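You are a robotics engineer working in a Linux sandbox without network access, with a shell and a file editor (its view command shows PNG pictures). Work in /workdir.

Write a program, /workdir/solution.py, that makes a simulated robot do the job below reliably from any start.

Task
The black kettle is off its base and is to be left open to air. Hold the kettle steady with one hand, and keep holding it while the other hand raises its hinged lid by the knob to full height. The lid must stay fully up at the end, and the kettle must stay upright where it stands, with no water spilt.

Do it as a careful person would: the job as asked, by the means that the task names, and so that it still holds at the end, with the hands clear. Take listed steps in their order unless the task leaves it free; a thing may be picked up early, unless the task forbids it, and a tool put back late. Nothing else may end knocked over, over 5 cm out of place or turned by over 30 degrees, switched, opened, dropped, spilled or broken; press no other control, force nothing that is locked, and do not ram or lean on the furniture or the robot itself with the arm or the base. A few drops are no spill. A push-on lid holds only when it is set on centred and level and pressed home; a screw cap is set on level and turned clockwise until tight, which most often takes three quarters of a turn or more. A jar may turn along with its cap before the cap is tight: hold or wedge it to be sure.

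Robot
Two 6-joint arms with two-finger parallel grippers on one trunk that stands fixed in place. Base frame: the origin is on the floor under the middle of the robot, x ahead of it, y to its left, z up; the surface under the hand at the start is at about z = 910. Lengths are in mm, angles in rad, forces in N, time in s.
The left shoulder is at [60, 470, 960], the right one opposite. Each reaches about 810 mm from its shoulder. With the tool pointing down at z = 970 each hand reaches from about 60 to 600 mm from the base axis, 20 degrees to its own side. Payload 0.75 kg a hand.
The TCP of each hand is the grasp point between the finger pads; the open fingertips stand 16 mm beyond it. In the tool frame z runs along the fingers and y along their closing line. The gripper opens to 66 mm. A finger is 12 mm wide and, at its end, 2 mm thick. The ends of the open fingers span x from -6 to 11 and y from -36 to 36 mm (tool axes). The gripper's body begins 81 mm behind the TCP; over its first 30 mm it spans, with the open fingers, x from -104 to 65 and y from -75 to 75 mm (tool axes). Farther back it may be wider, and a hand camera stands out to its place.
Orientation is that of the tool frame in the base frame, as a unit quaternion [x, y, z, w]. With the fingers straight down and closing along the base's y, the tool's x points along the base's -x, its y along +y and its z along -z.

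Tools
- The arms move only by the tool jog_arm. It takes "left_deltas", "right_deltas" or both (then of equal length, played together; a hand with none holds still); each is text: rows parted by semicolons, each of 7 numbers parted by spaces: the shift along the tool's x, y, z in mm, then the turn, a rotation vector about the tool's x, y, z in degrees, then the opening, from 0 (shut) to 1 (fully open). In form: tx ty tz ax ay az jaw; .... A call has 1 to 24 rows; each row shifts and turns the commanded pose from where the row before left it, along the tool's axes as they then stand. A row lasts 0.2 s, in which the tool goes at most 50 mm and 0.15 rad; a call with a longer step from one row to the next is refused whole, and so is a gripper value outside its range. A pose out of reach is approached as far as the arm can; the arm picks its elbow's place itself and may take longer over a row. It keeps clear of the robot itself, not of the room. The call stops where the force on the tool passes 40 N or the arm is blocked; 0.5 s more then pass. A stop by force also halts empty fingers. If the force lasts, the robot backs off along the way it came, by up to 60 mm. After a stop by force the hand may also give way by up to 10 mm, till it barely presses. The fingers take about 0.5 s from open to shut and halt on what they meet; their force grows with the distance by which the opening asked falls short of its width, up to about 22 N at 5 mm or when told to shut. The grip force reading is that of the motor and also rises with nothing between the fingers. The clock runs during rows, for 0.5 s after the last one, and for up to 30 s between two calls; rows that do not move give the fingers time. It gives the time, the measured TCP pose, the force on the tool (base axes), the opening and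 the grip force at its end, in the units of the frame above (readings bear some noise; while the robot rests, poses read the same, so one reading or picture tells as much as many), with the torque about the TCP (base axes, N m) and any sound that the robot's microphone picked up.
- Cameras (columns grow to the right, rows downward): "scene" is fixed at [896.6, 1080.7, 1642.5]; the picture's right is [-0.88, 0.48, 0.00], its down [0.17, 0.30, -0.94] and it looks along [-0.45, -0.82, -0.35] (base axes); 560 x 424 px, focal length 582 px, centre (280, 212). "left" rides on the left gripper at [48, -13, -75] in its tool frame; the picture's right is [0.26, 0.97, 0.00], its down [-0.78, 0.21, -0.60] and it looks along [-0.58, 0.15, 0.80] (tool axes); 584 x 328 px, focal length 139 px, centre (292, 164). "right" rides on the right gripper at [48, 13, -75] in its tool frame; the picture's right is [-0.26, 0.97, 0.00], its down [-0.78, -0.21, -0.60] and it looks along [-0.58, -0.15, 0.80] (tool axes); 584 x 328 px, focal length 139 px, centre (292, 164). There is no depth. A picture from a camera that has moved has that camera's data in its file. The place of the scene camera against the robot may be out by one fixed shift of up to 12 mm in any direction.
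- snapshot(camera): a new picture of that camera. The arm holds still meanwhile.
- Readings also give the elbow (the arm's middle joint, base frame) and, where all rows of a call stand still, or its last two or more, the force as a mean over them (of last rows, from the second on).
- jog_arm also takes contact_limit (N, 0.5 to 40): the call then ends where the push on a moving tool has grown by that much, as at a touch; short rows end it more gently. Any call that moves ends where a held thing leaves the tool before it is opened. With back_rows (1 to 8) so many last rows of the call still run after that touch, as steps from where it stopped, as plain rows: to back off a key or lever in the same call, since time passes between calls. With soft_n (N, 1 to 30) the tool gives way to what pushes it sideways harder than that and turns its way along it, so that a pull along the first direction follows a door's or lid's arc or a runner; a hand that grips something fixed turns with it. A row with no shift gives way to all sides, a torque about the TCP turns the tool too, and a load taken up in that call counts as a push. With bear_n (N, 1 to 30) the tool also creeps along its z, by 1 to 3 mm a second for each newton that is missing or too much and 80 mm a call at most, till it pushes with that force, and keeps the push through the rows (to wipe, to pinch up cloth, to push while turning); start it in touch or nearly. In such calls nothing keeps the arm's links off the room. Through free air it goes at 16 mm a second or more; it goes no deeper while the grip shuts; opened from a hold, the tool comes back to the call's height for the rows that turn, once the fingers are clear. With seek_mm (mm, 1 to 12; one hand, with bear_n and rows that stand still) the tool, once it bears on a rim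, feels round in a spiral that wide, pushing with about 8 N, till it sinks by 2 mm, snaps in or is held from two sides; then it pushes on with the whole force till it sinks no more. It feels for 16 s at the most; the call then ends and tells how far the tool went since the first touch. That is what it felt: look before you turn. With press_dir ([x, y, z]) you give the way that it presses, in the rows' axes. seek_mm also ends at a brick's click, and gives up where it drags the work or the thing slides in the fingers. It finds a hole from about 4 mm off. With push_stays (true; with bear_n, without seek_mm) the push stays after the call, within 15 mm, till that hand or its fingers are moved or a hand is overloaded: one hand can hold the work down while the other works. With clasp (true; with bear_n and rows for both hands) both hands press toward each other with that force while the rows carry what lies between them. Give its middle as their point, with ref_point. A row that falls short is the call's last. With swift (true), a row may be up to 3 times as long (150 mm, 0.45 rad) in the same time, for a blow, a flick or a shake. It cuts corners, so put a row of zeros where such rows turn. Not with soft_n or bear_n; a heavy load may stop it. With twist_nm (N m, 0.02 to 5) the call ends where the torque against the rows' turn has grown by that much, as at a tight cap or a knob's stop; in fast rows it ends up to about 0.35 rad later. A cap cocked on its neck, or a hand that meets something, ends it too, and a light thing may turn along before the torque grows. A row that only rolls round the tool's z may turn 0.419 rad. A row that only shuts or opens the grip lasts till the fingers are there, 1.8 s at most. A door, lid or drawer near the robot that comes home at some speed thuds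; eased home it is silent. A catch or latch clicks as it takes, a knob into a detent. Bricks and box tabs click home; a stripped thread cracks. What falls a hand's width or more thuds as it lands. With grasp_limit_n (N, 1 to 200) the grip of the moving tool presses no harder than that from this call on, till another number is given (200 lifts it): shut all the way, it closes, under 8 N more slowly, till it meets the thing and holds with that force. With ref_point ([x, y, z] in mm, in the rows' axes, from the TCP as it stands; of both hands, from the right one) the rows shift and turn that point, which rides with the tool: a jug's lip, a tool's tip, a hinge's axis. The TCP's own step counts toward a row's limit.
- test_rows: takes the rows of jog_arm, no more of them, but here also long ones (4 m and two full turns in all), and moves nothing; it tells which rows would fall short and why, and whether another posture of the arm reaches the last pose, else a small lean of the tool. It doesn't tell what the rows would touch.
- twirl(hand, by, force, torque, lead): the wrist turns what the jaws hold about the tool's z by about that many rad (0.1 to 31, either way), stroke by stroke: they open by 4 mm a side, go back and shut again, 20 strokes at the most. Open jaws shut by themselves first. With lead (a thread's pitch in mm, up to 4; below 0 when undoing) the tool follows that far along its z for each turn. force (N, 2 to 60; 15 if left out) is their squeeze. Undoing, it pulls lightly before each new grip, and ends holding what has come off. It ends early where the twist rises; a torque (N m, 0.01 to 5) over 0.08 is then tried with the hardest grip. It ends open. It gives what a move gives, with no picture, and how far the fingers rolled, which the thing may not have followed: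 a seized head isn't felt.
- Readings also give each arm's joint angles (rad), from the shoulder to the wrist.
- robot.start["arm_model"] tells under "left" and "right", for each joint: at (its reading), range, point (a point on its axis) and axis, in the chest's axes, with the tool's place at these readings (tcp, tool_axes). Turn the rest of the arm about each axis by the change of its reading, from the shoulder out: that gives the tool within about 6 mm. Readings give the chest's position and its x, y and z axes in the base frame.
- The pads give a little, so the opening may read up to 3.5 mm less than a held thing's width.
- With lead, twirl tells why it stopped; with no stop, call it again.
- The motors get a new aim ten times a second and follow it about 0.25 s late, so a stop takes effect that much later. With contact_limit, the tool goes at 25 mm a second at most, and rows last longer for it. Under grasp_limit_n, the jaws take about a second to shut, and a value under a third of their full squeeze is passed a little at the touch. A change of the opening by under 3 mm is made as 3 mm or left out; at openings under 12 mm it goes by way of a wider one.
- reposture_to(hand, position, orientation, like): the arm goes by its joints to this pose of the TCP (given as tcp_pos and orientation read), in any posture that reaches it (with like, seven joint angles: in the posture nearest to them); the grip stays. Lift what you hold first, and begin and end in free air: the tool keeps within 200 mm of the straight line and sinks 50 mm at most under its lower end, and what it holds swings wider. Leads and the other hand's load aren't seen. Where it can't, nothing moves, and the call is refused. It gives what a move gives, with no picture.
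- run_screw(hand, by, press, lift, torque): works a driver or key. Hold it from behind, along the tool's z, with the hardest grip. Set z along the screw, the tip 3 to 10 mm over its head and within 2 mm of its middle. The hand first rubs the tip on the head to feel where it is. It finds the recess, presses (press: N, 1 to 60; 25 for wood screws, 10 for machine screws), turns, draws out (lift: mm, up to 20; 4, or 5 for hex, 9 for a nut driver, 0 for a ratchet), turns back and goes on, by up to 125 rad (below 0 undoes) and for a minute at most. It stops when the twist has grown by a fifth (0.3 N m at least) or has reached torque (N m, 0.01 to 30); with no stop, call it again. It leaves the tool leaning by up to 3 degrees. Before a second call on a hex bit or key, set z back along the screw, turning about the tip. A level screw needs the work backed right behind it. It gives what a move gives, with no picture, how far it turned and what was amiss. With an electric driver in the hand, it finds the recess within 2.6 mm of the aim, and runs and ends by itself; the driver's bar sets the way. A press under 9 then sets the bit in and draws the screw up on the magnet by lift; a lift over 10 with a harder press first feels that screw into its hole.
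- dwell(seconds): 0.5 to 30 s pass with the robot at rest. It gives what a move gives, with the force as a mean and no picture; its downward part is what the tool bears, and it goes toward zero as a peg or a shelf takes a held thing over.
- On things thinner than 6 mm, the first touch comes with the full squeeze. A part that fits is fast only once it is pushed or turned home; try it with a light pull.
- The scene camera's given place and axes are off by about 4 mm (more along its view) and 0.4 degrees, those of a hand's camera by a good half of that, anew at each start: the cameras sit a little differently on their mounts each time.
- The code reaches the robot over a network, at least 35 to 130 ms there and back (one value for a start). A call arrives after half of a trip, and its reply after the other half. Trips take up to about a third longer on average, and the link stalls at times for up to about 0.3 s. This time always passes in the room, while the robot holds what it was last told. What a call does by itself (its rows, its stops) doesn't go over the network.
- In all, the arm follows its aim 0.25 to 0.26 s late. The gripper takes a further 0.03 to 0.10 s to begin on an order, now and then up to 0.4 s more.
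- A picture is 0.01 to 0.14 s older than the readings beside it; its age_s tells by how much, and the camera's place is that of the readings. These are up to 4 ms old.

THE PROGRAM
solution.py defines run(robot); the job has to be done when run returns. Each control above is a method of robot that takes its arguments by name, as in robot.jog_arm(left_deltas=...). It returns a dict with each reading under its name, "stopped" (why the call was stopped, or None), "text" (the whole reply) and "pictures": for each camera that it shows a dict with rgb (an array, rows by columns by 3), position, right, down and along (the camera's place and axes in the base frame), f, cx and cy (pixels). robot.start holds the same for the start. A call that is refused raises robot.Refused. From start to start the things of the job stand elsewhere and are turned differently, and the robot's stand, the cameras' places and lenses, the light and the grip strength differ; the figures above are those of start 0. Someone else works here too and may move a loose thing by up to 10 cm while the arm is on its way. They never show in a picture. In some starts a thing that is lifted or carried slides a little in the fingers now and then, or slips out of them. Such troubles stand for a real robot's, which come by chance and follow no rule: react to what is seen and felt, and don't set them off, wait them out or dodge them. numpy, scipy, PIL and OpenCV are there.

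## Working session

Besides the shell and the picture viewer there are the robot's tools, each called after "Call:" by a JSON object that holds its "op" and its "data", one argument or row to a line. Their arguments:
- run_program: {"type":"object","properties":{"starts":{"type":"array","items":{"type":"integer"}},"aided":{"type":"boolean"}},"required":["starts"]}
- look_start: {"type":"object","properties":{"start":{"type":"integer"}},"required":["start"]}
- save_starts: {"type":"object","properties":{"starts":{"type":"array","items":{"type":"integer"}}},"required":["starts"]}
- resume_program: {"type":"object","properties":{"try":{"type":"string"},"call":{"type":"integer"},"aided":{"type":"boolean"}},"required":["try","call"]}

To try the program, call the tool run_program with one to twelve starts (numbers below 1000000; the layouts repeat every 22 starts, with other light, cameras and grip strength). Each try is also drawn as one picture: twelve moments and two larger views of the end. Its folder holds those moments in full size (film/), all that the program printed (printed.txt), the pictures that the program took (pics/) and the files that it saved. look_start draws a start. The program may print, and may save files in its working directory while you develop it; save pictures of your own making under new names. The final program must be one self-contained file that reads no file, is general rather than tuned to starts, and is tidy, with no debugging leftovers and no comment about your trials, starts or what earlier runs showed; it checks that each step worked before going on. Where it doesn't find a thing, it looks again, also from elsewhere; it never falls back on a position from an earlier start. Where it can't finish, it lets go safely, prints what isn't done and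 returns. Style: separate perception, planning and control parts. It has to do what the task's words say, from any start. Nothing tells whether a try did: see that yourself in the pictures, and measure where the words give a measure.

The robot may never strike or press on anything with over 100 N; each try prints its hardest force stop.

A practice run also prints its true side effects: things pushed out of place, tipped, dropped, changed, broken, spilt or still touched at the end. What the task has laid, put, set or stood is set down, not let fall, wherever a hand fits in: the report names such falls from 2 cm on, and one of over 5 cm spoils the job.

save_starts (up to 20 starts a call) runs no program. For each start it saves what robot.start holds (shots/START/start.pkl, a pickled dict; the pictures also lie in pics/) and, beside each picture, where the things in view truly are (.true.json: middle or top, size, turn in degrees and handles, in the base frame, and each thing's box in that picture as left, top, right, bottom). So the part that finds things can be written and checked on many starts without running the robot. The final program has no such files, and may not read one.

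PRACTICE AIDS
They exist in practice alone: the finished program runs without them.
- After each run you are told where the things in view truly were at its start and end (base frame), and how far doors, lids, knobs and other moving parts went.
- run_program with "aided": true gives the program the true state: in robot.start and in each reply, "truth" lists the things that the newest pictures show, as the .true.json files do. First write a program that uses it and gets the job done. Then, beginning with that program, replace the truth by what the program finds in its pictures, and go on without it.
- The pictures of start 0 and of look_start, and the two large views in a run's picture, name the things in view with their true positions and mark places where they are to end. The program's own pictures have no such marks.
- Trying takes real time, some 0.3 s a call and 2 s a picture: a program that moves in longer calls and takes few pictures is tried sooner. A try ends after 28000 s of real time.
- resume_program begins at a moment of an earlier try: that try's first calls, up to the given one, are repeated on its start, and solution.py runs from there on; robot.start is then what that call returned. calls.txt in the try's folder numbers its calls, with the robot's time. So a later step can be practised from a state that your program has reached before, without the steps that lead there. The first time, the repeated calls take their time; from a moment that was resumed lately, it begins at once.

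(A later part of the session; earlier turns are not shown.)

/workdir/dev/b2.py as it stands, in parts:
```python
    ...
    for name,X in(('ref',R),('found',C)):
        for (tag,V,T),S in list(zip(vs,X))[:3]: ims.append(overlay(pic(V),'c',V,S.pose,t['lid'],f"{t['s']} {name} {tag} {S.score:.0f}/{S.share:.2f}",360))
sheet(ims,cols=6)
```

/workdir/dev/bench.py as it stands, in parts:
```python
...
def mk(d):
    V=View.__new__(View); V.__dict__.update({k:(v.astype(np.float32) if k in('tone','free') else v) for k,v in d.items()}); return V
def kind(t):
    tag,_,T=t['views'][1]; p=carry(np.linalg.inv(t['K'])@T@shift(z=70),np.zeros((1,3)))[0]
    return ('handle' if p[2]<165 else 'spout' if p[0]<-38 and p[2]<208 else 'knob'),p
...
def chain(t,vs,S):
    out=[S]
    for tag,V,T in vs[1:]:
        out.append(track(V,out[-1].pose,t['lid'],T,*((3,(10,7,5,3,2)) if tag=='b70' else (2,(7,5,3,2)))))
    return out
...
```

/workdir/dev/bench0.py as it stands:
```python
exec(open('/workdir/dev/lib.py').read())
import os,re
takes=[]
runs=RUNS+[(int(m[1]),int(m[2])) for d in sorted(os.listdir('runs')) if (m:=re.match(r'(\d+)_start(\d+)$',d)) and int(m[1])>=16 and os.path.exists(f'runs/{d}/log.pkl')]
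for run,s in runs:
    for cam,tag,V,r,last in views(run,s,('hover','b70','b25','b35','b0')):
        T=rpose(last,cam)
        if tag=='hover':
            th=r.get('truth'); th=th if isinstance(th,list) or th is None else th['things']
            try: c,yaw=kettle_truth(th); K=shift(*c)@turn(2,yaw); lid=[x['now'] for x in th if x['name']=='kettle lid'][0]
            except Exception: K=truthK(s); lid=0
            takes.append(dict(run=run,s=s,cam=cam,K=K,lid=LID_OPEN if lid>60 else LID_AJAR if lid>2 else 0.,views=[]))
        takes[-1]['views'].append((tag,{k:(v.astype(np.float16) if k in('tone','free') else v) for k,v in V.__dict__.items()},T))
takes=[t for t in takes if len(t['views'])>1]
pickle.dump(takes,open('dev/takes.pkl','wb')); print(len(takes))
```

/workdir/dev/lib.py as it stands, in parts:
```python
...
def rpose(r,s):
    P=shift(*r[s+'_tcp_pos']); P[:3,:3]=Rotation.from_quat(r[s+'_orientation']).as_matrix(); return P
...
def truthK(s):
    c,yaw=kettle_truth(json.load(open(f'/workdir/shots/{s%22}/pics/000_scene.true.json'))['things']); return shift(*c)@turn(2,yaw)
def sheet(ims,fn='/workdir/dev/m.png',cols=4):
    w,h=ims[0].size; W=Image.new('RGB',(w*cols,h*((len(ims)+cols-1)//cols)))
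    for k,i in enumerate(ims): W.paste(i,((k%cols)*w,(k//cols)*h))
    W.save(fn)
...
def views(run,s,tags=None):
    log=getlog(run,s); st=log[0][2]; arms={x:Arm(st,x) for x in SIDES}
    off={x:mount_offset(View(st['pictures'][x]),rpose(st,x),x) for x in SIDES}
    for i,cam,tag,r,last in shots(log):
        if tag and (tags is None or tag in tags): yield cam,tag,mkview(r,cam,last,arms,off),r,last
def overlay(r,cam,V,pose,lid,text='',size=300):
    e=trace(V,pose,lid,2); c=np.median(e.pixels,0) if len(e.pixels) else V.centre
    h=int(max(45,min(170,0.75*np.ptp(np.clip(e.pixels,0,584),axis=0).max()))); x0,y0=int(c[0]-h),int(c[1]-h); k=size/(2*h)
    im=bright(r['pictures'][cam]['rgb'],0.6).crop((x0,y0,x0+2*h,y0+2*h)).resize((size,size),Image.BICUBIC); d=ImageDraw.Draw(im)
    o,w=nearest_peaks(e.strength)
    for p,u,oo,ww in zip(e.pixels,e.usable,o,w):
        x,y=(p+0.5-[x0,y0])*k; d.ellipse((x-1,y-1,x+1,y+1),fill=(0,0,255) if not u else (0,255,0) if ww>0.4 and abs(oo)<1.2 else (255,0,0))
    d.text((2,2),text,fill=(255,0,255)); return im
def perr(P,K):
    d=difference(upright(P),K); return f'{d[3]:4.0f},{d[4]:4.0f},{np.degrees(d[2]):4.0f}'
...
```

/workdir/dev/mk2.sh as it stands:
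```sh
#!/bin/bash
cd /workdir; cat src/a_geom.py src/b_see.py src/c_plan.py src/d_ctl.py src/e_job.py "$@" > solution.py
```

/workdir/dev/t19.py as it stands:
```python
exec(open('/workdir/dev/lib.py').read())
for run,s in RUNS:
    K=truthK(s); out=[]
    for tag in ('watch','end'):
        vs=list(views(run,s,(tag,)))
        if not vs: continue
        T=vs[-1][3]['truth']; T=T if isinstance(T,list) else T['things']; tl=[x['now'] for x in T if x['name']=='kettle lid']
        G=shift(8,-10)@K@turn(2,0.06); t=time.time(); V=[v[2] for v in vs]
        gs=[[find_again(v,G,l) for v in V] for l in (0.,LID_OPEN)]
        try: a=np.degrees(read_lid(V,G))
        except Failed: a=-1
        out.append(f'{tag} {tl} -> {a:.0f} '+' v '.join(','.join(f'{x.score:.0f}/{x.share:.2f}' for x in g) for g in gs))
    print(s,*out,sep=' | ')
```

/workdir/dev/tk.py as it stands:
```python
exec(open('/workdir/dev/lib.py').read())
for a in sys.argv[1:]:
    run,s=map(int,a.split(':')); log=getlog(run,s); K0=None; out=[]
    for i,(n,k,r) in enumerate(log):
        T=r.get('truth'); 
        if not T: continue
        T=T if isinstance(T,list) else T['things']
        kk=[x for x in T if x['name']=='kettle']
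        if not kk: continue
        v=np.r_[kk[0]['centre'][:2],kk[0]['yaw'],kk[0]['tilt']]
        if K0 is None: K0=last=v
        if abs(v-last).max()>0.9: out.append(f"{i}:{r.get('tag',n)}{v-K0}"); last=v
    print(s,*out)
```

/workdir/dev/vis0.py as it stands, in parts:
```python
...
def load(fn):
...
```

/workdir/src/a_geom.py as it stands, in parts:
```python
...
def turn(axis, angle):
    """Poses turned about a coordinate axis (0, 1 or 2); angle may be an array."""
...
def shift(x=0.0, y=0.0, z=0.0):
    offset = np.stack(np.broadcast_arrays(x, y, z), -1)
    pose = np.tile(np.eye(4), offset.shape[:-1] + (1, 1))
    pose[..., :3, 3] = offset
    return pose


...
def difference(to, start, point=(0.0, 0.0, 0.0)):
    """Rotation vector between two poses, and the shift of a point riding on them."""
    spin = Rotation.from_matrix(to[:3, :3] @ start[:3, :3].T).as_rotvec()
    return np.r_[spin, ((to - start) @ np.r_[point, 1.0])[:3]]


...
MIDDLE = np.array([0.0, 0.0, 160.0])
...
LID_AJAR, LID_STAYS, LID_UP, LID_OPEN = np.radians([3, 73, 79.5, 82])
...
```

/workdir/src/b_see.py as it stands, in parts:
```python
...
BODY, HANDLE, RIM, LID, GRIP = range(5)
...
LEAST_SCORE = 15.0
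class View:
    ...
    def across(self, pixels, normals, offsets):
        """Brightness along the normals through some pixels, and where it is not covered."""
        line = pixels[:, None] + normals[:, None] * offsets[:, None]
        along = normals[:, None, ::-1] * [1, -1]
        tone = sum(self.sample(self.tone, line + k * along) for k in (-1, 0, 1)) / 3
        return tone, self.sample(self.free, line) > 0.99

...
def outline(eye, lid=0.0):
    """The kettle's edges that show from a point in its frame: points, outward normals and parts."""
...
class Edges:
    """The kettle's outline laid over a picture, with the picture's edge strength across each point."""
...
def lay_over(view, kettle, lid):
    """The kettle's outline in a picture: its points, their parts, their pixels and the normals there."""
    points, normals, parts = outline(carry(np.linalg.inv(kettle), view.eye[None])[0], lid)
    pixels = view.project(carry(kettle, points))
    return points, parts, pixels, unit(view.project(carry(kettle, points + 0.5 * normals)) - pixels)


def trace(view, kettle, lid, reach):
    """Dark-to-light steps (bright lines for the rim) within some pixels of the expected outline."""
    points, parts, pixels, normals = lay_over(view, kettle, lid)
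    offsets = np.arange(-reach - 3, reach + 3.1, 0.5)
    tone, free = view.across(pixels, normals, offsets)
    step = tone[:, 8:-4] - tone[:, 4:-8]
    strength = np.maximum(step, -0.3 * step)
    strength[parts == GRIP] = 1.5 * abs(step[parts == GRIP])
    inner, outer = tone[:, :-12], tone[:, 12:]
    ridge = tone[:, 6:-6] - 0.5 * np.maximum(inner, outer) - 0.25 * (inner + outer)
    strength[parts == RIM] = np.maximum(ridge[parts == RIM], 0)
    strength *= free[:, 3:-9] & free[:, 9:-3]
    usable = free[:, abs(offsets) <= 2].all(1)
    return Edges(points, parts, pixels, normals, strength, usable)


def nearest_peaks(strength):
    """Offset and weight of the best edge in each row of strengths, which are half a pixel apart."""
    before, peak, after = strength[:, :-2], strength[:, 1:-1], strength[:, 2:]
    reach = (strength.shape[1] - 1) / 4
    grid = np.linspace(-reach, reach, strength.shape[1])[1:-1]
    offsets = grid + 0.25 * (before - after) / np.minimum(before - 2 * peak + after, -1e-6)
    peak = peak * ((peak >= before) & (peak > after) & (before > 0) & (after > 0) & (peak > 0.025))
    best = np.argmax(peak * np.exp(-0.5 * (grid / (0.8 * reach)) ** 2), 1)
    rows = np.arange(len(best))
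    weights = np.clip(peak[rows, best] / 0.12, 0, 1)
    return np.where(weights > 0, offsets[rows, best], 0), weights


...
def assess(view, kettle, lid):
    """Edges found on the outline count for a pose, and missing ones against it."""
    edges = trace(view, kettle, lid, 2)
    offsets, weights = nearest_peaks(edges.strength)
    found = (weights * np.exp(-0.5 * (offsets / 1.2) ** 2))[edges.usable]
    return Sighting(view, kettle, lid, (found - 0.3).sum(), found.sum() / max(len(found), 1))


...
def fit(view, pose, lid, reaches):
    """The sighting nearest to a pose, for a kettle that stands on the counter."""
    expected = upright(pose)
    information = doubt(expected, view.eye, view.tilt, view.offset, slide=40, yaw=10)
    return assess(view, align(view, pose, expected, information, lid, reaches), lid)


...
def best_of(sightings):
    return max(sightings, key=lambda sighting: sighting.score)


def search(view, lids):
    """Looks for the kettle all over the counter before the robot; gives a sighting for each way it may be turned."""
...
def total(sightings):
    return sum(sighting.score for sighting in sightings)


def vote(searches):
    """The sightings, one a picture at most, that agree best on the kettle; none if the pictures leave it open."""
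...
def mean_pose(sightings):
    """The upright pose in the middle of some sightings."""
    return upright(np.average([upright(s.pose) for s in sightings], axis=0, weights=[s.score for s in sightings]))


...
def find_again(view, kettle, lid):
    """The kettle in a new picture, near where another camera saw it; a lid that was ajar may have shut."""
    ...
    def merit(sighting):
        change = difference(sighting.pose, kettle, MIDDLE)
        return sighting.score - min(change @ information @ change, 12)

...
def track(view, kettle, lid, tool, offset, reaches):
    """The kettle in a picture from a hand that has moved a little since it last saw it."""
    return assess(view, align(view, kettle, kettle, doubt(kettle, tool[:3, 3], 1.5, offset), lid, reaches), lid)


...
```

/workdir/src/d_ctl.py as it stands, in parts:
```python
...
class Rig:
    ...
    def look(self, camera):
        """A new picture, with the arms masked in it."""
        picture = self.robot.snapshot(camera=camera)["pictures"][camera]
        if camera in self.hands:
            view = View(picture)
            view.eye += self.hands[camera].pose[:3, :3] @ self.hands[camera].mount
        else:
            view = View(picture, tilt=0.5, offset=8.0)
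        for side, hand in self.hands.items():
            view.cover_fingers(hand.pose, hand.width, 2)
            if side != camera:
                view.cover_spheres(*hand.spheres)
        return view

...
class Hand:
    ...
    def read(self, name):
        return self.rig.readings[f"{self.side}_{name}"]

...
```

```bash
cd /workdir && cat > dev/t25.py <<'E'
exec(open('/workdir/dev/lib.py').read())
ims=[]
for a in sys.argv[1:]:
    run,s=map(int,a.split(':')); K=truthK(s); first=None
    for cam,tag,V,r,last in views(run,s,('hover','b70','b35','b0')):
        first=first or cam
        if cam!=first: break
        T=rpose(last,cam)
        S=find_again(V,K@turn(2,0.07),0.) if tag=='hover' else track(V,S.pose,0.,T,*((3,(10,7,5,3,2)) if tag=='b70' else (2,(7,5,3,2))))
        print(s,tag,f'{S.score:.0f}/{S.share:.2f}',np.degrees(difference(S.pose,K)[:3]),difference(S.pose,K,MIDDLE)[3:])
        ims.append(overlay(r,cam,V,S.pose,0,f'{s} {tag}',480))
sheet(ims,cols=4)
E
python dev/t25.py 18:47; python dev/tk.py 18:46 18:43
```

```text
47 hover 44/0.67 [2.  2.  3.8] [ 23.2   0.4 -11.9]
47 b70 25/0.55 [1.2 2.4 3.3] [ 24.2  -0.8 -14.4]
47 b35 18/0.51 [1.1 2.3 4.5] [ 22.    1.8 -13.2]
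47 b0 8/0.42 [0.7 2.  6. ] [ 19.8   5.4 -12.6]
46 16:jog_arm[-8. -1. -6.  0.] 29:jog_arm[-9. -1. -6.  0.] 31:jog_arm[-8. -1. -5.  0.] 32:jog_arm[-10.  -2.  -6.   0.] 34:jog_arm[-9. -2. -6.  0.] 35:jog_arm[-10.  -2.  -6.   1.] 36:jog_arm[-11.  -3.  -7.   1.] 39:jog_arm[-12.  -3.  -7.   1.] 41:jog_arm[-12.  -4.  -7.   1.] 42:jog_arm[-13.  -4.  -7.   1.] 43:jog_arm[-10.  -2.  -7.   1.] 49:jog_arm[-10.  -2.  -6.   1.] 52:jog_arm[-10.  -1.  -6.   1.] 53:jog_arm[-9. -3. -6.  0.]
43 17:jog_arm[-2.  4.  3.  0.] 18:jog_arm[-2.  3.  3.  0.] 31:jog_arm[-2.  3.  4.  0.] 34:jog_arm[-2.  4.  5.  0.] 35:jog_arm[-2.  3.  5.  0.] 38:jog_arm[-1.  3.  5.  0.] 40:jog_arm[-2.  4.  5.  0.] 42:jog_arm[-2.  3.  5.  0.]
```

View /workdir/dev/m.png

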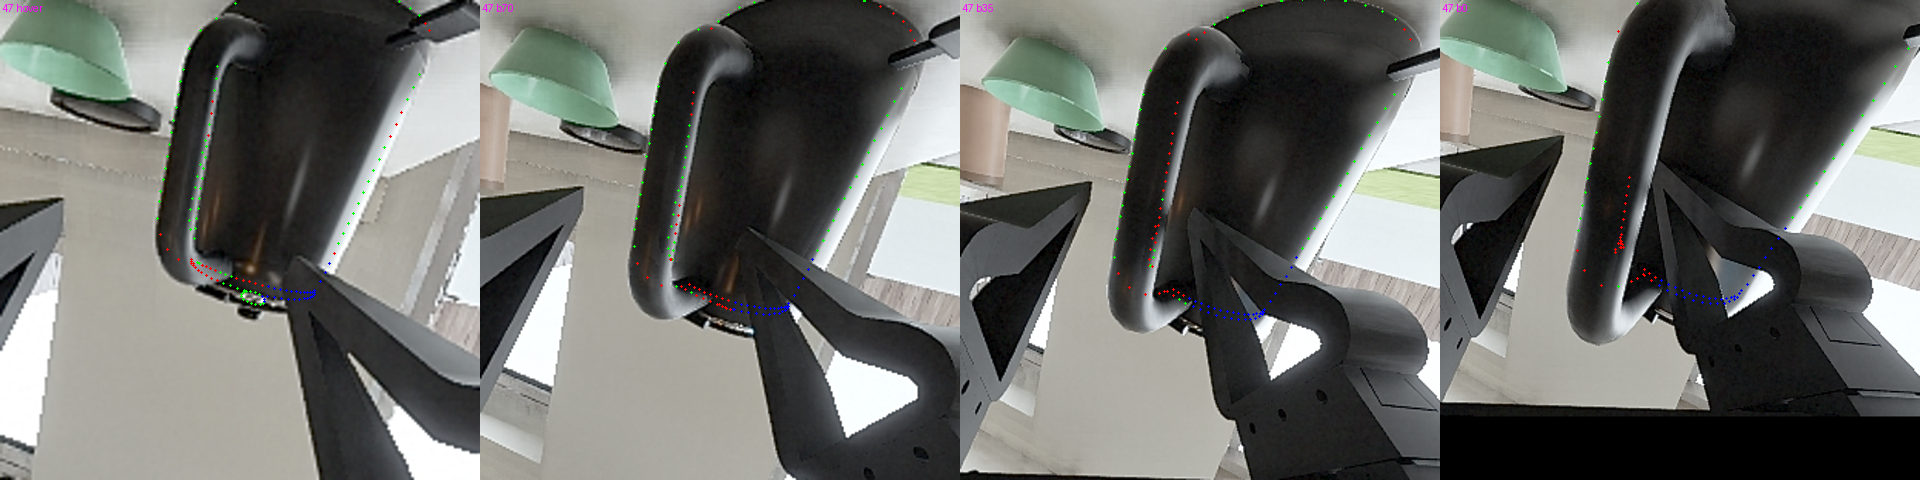

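```bash
cd /workdir && export OMP_NUM_THREADS=1 OPENBLAS_NUM_THREADS=1 && python dev/bench0.py && cat > dev/b5.py <<'E'
exec(open('/workdir/dev/bench.py').read())
name=sys.argv[1]
def variant(lo,width,base,floor,which):
    def trace_(view, kettle, lid, reach):
        points, parts, pixels, normals = lay_over(view, kettle, lid)
        offsets = np.arange(-reach - 3, reach + 3.1, 0.5)
        tone, free = view.across(pixels, normals, offsets)
        step = tone[:, 8:-4] - tone[:, 4:-8]
        inner, outer = tone[:, :-12], tone[:, 12:]
        wide=outer-inner
        if base>3:
            tw,_=view.across(pixels, normals, np.arange(-reach - base, reach + base+.1, 0.5)); wide=tw[:,4*base:]-tw[:,:-4*base]
        sharp=np.clip((abs(step)/np.maximum(abs(wide),1e-3)-lo)/width,floor,1)
        strength = np.maximum(step, -0.3 * step)
        rows=np.isin(parts,which)
        strength[rows]*=(sharp*np.where(sharp<1,np.minimum(1,0.12/np.maximum(strength,1e-3))+(1-np.minimum(1,0.12/np.maximum(strength,1e-3)))*sharp,1))[rows]
        strength[parts == GRIP] = 1.5 * abs(step[parts == GRIP])
        ridge = tone[:, 6:-6] - 0.5 * np.maximum(inner, outer) - 0.25 * (inner + outer)
        strength[parts == RIM] = np.maximum(ridge[parts == RIM], 0)
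        strength *= free[:, 3:-9] & free[:, 9:-3]
        usable = free[:, abs(offsets) <= 2].all(1)
        return Edges(points, parts, pixels, normals, strength, usable)
    return trace_
if name!='D': trace=variant(*{'S1':(0.38,0.10,3,0.05,[BODY]),'S2':(0.28,0.14,5,0.05,[BODY]),'S3':(0.40,0.08,3,0.05,[BODY,HANDLE])}[name])
res=[]; rng=np.random.default_rng(0)
for t in takes:
    vs=[(tag,mk(d),T) for tag,d,T in t['views'][:3]]; row=[]
    for i in range(3):
        G=shift(*rng.normal(0,8,2))@t['K']@turn(2,np.radians(rng.normal(0,4)))
        C=chain(t,vs,find_again(vs[0][1],G,t['lid'])); row.append(dict(pose=[c.pose for c in C],share=[c.share for c in C]))
    res.append(row)
pickle.dump(res,open(f'/tmp/res_{name}.pkl','wb'))
E
cat > dev/b6.py <<'E'
exec(open('/workdir/dev/bench.py').read())
names=sys.argv[1:]; R={n:pickle.load(open(f'/tmp/res_{n}.pkl','rb')) for n in names}
for i,t in enumerate(takes):
    k,p=kind(t); P={n:[difference(c['pose'][-1],t['K'],p)[3:] for c in R[n][i]] for n in names}
    allp=np.vstack(list(P.values())); spread=np.linalg.norm(allp-np.median(allp,0),axis=1).max()
    al={n:[any(s<l for s,l in zip(c['share'],(0.5,0.45,0.36))) for c in R[n][i]] for n in names}
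    if spread>4 or any(map(any,al.values())): print(t['run'],t['s'],t['cam'],k,' | '.join(n+': '+' '.join(f"{np.linalg.norm(e):.0f}{'!'*a}" for e,a in zip(P[n],al[n])) for n in names))
for n in names:
    sh=np.array([c['share'] for row in R[n] for c in row if len(c['share'])==3]); print(n,np.round(np.percentile(sh,[2,10,50],axis=0).T*100).tolist())
E
(for n in D S2; do python dev/b5.py $n; done & for n in S1 S3; do python dev/b5.py $n; done; wait); python dev/b6.py D S1 S2 S3
```

```text
76
14 25 right handle D: 35! 34! 8 | S1: 37 35! 6 | S2: 35! 34! 7 | S3: 38 35! 7
14 28 right handle D: 32! 32! 32! | S1: 31! 31! 31! | S2: 31! 31! 31! | S3: 31! 33! 33!
15 33 right spout D: 5 6 6 | S1: 6 6 6 | S2: 6 7 6 | S3: 7 7 7
15 34 left handle D: 15 18 17 | S1: 16 26 17 | S2: 15 25 17 | S3: 16 26 17
17 47 left handle D: 32! 31! 31! | S1: 31! 31! 32! | S2: 32! 32! 32! | S3: 32! 32! 7
17 51 left knob D: 6 9 6 | S1: 6 9 6 | S2: 6 9 6 | S3: 6 9 6
18 47 left handle D: 10! 10! 74! | S1: 4 4 75! | S2: 10! 10! 74! | S3: 4 4 74!
D [[61.0, 69.0, 77.0], [52.0, 59.0, 69.0], [33.0, 49.0, 62.0]]
S1 [[64.0, 69.0, 77.0], [55.0, 60.0, 69.0], [34.0, 50.0, 62.0]]
S2 [[60.0, 67.0, 77.0], [51.0, 57.0, 67.0], [33.0, 48.0, 59.0]]
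S3 [[64.0, 69.0, 77.0], [54.0, 59.0, 68.0], [34.0, 50.0, 61.0]]
```

```bash
cd /workdir && cat > dev/b7.py <<'E'
sys_argv=__import__('sys').argv
src=open('/workdir/dev/b5.py').read(); exec(src[:src.index('res=[]')])
def pic(V): return {'pictures':{'c':{'rgb':np.repeat((255*np.clip(V.tone**2-0.01,0,1))[...,None],3,2).astype(np.uint8)}}}
R=pickle.load(open(f'/tmp/res_{name}.pkl','rb')); ims=[]
for t,row in zip(takes,R):
    if (t['run'],t['s'],t['cam'])!=(18,47,'left'): continue
    vs=[(tag,mk(d),T) for tag,d,T in t['views'][:3]]
    for c in (row[0],row[2]):
        for (tag,V,T),P in zip(vs,c['pose']):
            S=assess(V,P,0.); print(tag,f'{S.score:.0f}/{S.share:.2f}',difference(P,t['K'],MIDDLE)*[57,57,57,1,1,1]); ims.append(overlay(pic(V),'c',V,P,0.,f'{tag} {S.score:.0f}/{S.share:.2f}',500))
    V=vs[0][1]; e=trace(V,row[0]['pose'][0],0.,2); idx=np.where(e.parts==BODY)[0][[5,10,25,30]]
    tone,_=V.across(e.pixels[idx],e.normals[idx],np.arange(-14,7,1.)); print((tone*100).round().astype(int))
sheet(ims,cols=3)
E
python dev/b7.py S1
```

```text
hover 42/0.74 [ 0.2  0.2 -1.2  4.6 -0.5 -1.6]
b70 25/0.66 [ 0.4  0.3 -0.4  4.2  0.7 -0.8]
b35 18/0.57 [0.1 0.  0.  3.1 2.  0.1]
hover 54/0.69 [ 0.7 -2.1  7.9 61.7 -3.6 11.7]
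b70 4/0.34 [ 1.8 -2.3  7.9 62.  -2.3 13.1]
b35 -8/0.22 [ 0.8 -2.   9.9 61.   6.4 11.7]
[[19 20 22 23 24 25 28 34 45 60 71 78 82 87 91 94 93 91 90 90 90]
 [24 24 25 25 27 29 32 36 45 61 75 82 87 91 95 96 86 72 68 68 68]
 [31 27 27 28 31 35 38 36 28 21 20 20 22 37 55 61 62 63 65 68 69]
 [21 19 18 17 17 15 14 14 16 20 21 21 18 16 16 18 22 27 33 40 47]]
```

View /workdir/dev/m.png

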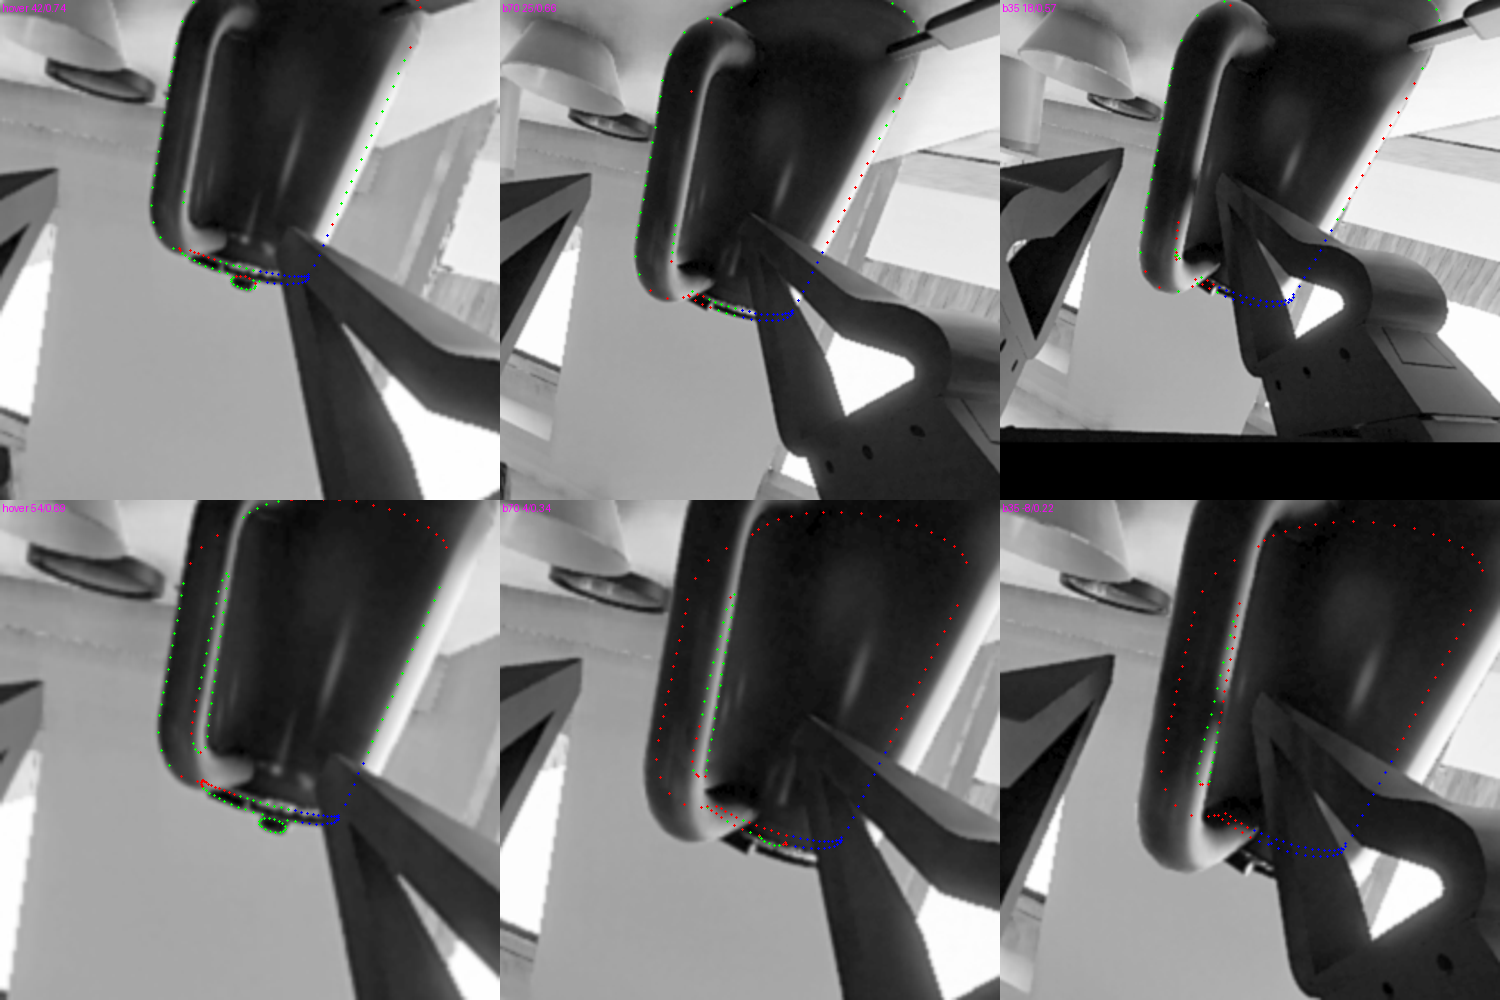

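```bash
cd /workdir && export OMP_NUM_THREADS=1 OPENBLAS_NUM_THREADS=1 && python - <<'E'
p='src/b_see.py'; s=open(p).read()
old=s[s.index('def trace('):s.index('def nearest_peaks')]
new='''def trace(view, kettle, lid, reach):
    """Dark-to-light steps (bright lines for the rim) within some pixels of the expected outline.

    On the body a soft step counts little: it is the border of a highlight.
    """
    points, parts, pixels, normals = lay_over(view, kettle, lid)
    offsets = np.arange(-reach - 3, reach + 3.1, 0.5)
    tone, free = view.across(pixels, normals, offsets)
    step, inner, outer = tone[:, 8:-4] - tone[:, 4:-8], tone[:, :-12], tone[:, 12:]
    sharpness = np.clip((abs(step) / np.maximum(abs(outer - inner), 1e-3) - 0.38) / 0.1, 0.1, 1)
    ridge = tone[:, 6:-6] - 0.5 * np.maximum(inner, outer) - 0.25 * (inner + outer)
    strength = np.maximum(step, -0.3 * step)
    strength[parts == BODY] *= sharpness[parts == BODY] ** 1.5
    strength[parts == GRIP] = 1.5 * abs(step[parts == GRIP])
    strength[parts == RIM] = np.maximum(ridge[parts == RIM], 0)
    strength *= free[:, 3:-9] & free[:, 9:-3]
    usable = free[:, abs(offsets) <= 2].all(1)
    return Edges(points, parts, pixels, normals, strength, usable)


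'''
s=s.replace(old,new).replace("return sighting.score - min(change @ information @ change, 12)","return 100 * sighting.share - min(change @ information @ change, 12)")
open(p,'w').write(s)
E
cp /tmp/res_D.pkl /tmp/res_old.pkl
cat > dev/t26.py <<'E'
exec(open('/workdir/dev/lib.py').read())
import os,re
runs=[(int(m[1]),int(m[2])) for d in sorted(os.listdir('runs')) if (m:=re.match(r'(\d+)_start(\d+)$',d)) and int(m[1])>=int(sys.argv[1]) and os.path.exists(f'runs/{d}/log.pkl')]
for run,s in runs:
    K=truthK(s); vs=list(views(run,s,('survey',)))[:3]; SS=[search(v[2],(0.,)) for v in vs]; g=vote(SS)
    out=f'{run} {s} '+(f'{perr(mean_pose(g),K)} {total(g):.0f} n{len(g)}' if g else 'NONE')
    grp=[]
    for cam,tag,V,r,last in views(run,s,('inspect',)):
        grp.append(V)
        if cam=='scene':
            T=r.get('truth') or []; T=T if isinstance(T,list) else T['things']; tl=[x['now'] for x in T if x['name']=='kettle lid']
            best=max(([find_again(v,K,l) for v in grp] for l in (LID_AJAR,LID_OPEN)),key=total); ss=[x for x in best if x.score>LEAST_SCORE and x.share>0.5]
            angles=np.arange(64,95,2); sc=np.array([total(fit(x.view,x.pose,np.radians(a),(3,2,2)) for x in ss) for a in angles])
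            out+=f' | {tl} -> {np.average(angles,weights=np.exp((sc-sc.max())/3)) if ss[0].lid>1 else 0:.0f}'; grp=[]
    print(out,flush=True)
E
(python dev/b5.py D; python dev/b6.py old D; python dev/t19.py | cut -c1-150) > /tmp/o1.txt 2>&1 & python dev/t26.py 16 > /tmp/o2.txt 2>&1; wait; cat /tmp/o1.txt /tmp/o2.txt
```

```text
14 25 right handle old: 35! 34! 8 | D: 37 35! 6
14 28 right handle old: 32! 32! 32! | D: 31! 31! 31!
15 33 right spout old: 5 6 6 | D: 6 6 6
15 34 left handle old: 15 18 17 | D: 20 26 21
16 40 left handle old: 5 5 5 | D: 23 23 23
17 47 left handle old: 32! 31! 31! | D: 7 14 8
17 51 left knob old: 6 9 6 | D: 6 9 6
18 47 left handle old: 10! 10! 74! | D: 4 4 2
old [[61.0, 69.0, 77.0], [52.0, 59.0, 69.0], [33.0, 49.0, 62.0]]
D [[64.0, 69.0, 78.0], [55.0, 59.0, 68.0], [39.0, 50.0, 61.0]]
7 | watch [81.9] -> 82 84/0.78 v 117/0.87 | end [81.9] -> 82 77/0.73,70/0.83,60/0.67 v 122/0.86,87/0.80,94/0.82
22 | watch [81.8] -> 82 52/0.64 v 95/0.80 | end [81.8] -> 82 66/0.80,47/0.58,83/0.77 v 84/0.79,97/0.79,103/0.78
23 | watch [2.9] -> 3 72/0.82 v 61/0.67 | end [2.9] -> 3 85/0.80,50/0.74,79/0.86 v 58/0.61,31/0.53,43/0.59
24 | watch [81.8] -> 82 69/0.74 v 106/0.88 | end [81.8] -> 82 68/0.82,77/0.73,30/0.55 v 87/0.82,117/0.88,69/0.83
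25 | watch [81.8] -> 82 86/0.85 v 102/0.85 | end [81.8] -> 82 77/0.76,42/0.60,53/0.67 v 106/0.85,87/0.87,64/0.69
26 | watch [81.9] -> 82 71/0.78 v 97/0.86 | end [81.9] -> 82 36/0.56,74/0.76,38/0.62 v 71/0.78,96/0.82,65/0.72
27 | watch [81.8] -> 82 44/0.94 v 60/0.93 | end [81.8] -> 82 87/0.85,77/0.77,40/0.92 v 107/0.85,107/0.85,39/0.92
28 | watch [81.8] -> 82 81/0.85 v 96/0.85 | end [81.8] -> 82 81/0.82,47/0.63,65/0.70 v 104/0.86,78/0.80,97/0.79
30 | watch [2.9] -> 3 65/0.82,49/0.66 v 28/0.50,35/0.51 | end [2.9] -> 3 74/0.82,73/0.81,50/0.62 v 41/0.56,54/0.62,36/0.48
31 | watch [2.9] -> 3 84/0.81,70/0.71 v 57/0.60,53/0.58 | end [2.9] -> 3 84/0.80,66/0.81,75/0.71 v 64/0.61,39/0.54,60/0.59
32 | watch [74.2] -> 76 77/0.75,66/0.73 v 96/0.77,81/0.73 | end [75.3] -> 77 80/0.75,70/0.83,76/0.74 v 105/0.78,76/0.75,92/0.73
33 | watch [81.9] -> 82 76/0.79,38/0.62 v 111/0.90,57/0.73 | end [81.9] -> 82 74/0.74,56/0.74,42/0.60 v 124/0.89,63/0.69,67/0.71
34 | watch [81.9] -> 82 66/0.82,50/0.65 v 100/0.90,90/0.85 | end [81.9] -> 82 41/0.60,73/0.82,73/0.70 v 67/0.75,103/0.88,113/0.86
35 | watch [81.9] -> 82 69/0.77,27/0.55 v 90/0.80,61/0.80 | end [81.9] -> 82 46/0.63,71/0.72,16/0.90 v 69/0.78,103/0.80,16/0.90
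19 | watch [81.9] -> 82 71/0.75 v 101/0.83 | end [81.9] -> 82 76/0.73,60/0.75,49/0.62 v 110/0.82,66/0.69,79/0.76
16 36   -1,  -6,  -1 233 n3 | [81.8] -> 84 | [81.8] -> 84
16 37   -5,  -3,  -0 228 n3 | [81.8] -> 83 | [81.9] -> 84
16 39   -4,   9,   3 157 n2 | [81.9] -> 86 | [81.9] -> 86
16 40    2,   0,   2 152 n3 | [81.8] -> 81 | [81.8] -> 81 | [81.8] -> 88
17 42   -9,   5,   1 240 n3 | [81.9] -> 84 | [81.9] -> 85
17 43    9,   4,   0 229 n3 | [-0.0] -> 0 | [-0.0] -> 0 | [-0.0] -> 0 | [-0.0] -> 0 | [2.9] -> 0 | [81.9] -> 83 | [81.9] -> 83
17 47    1,   0,   0 169 n3 | [81.9] -> 85 | [81.9] -> 85
17 48    4,  -3,  -0 179 n3 | [81.9] -> 85 | [81.9] -> 85
17 49   -5,   6,  -1 198 n3 | [81.9] -> 84 | [81.9] -> 85
17 50    5,   0,   2 199 n3 | [81.9] -> 85 | [81.9] -> 85
17 51   15,   3,   3 219 n3 | [81.9] -> 82 | [81.9] -> 83
17 56    1,   5,   2 222 n3 | [81.9] -> 85 | [81.9] -> 85
18 36   -1,  -7,  -0 233 n3 | [81.9] -> 84 | [81.9] -> 84
18 43   10,   4,   0 227 n3 | [81.9] -> 82 | [81.9] -> 83
18 44   -5,   1,  -2 209 n3 | [81.9] -> 83 | [82.0] -> 85
18 45  -14,  -8,   1 256 n3 | [81.9] -> 85 | [81.9] -> 84
18 46    7,  10,   5 213 n3 | [81.9] -> 82 | [81.8] -> 85
18 47    2,   1,   4 175 n3 | [81.9] -> 85 | [81.9] -> 86
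18 52 NONE | [81.9] -> 83 | [81.9] -> 83
18 53    5,   0,   0 212 n3 | [81.8] -> 84 | [82.0] -> 84
```

```bash
cd /workdir && cat > dev/b8.py <<'E'
exec(open('/workdir/dev/bench.py').read())
def pic(V): return {'pictures':{'c':{'rgb':np.repeat((255*np.clip(V.tone**2-0.01,0,1))[...,None],3,2).astype(np.uint8)}}}
ims=[]
for name in ('old','D'):
  R=pickle.load(open(f'/tmp/res_{name}.pkl','rb'))
  for t,row in zip(takes,R):
    if (t['run'],t['s'],t['cam'])!=(16,40,'left'): continue
    vs=[(tag,mk(d),T) for tag,d,T in t['views'][:3]]
    for (tag,V,T),P in zip(vs,row[0]['pose']):
        S=assess(V,P,0.); print(tag,f'{S.score:.0f}/{S.share:.2f}',difference(P,t['K'],MIDDLE)*[57,57,57,1,1,1]); ims.append(overlay(pic(V),'c',V,P,0.,f'{name} {tag} {S.score:.0f}/{S.share:.2f}',450))
K=truthK(52)
for cam,tag,V,r,last in list(views(18,52,('survey',)))[:3]:
    SS=search(V,(0.,)); S=best_of(SS); print(cam,[(perr(x.pose,K),round(x.score)) for x in sorted(SS,key=lambda x:-x.score)[:5]], 'true',round(find_again(V,K,0.).score))
    ims.append(overlay(r,cam,V,S.pose,0,f'52 {cam}',450))
sheet(ims,cols=3)
E
python dev/b8.py
```

```text
hover 55/0.77 [-0.5  1.6 -0.7 -2.9  0.5  6.5]
b70 38/0.74 [-0.2  1.8 -0.4  0.6  0.8  4.5]
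b35 17/0.56 [-0.2  2.2 -0.   3.3  0.8  3.7]
hover 50/0.83 [-0.6  2.6 -9.9 -2.2  1.1  6.7]
b70 28/0.76 [-0.3  2.3 -9.5  1.   1.1  4.8]
b35 11/0.50 [-0.   2.8 -9.1  3.8  0.8  4. ]
left [('  15, -20,  -1', 71), ('  15, -20, -15', 65), ('  15, -20, -26', 61), ('  15, -20, 177', 59), ('  15, -20, 166', 56)] true 71
right [('  24,  10, -64', 35), ('  24,   9, -51', 26), ('  33,  20,  47', 23), ('  32,  19,  33', 19), ('  23,   7, -43', 19)] true 77
scene [('  18, -18,  12', 20), ('  12, -12, 171', 17), ('  19, -19, 133', 16), ('  17, -18,-108', 16), ('  17, -18, -93', 16)] true 16
```

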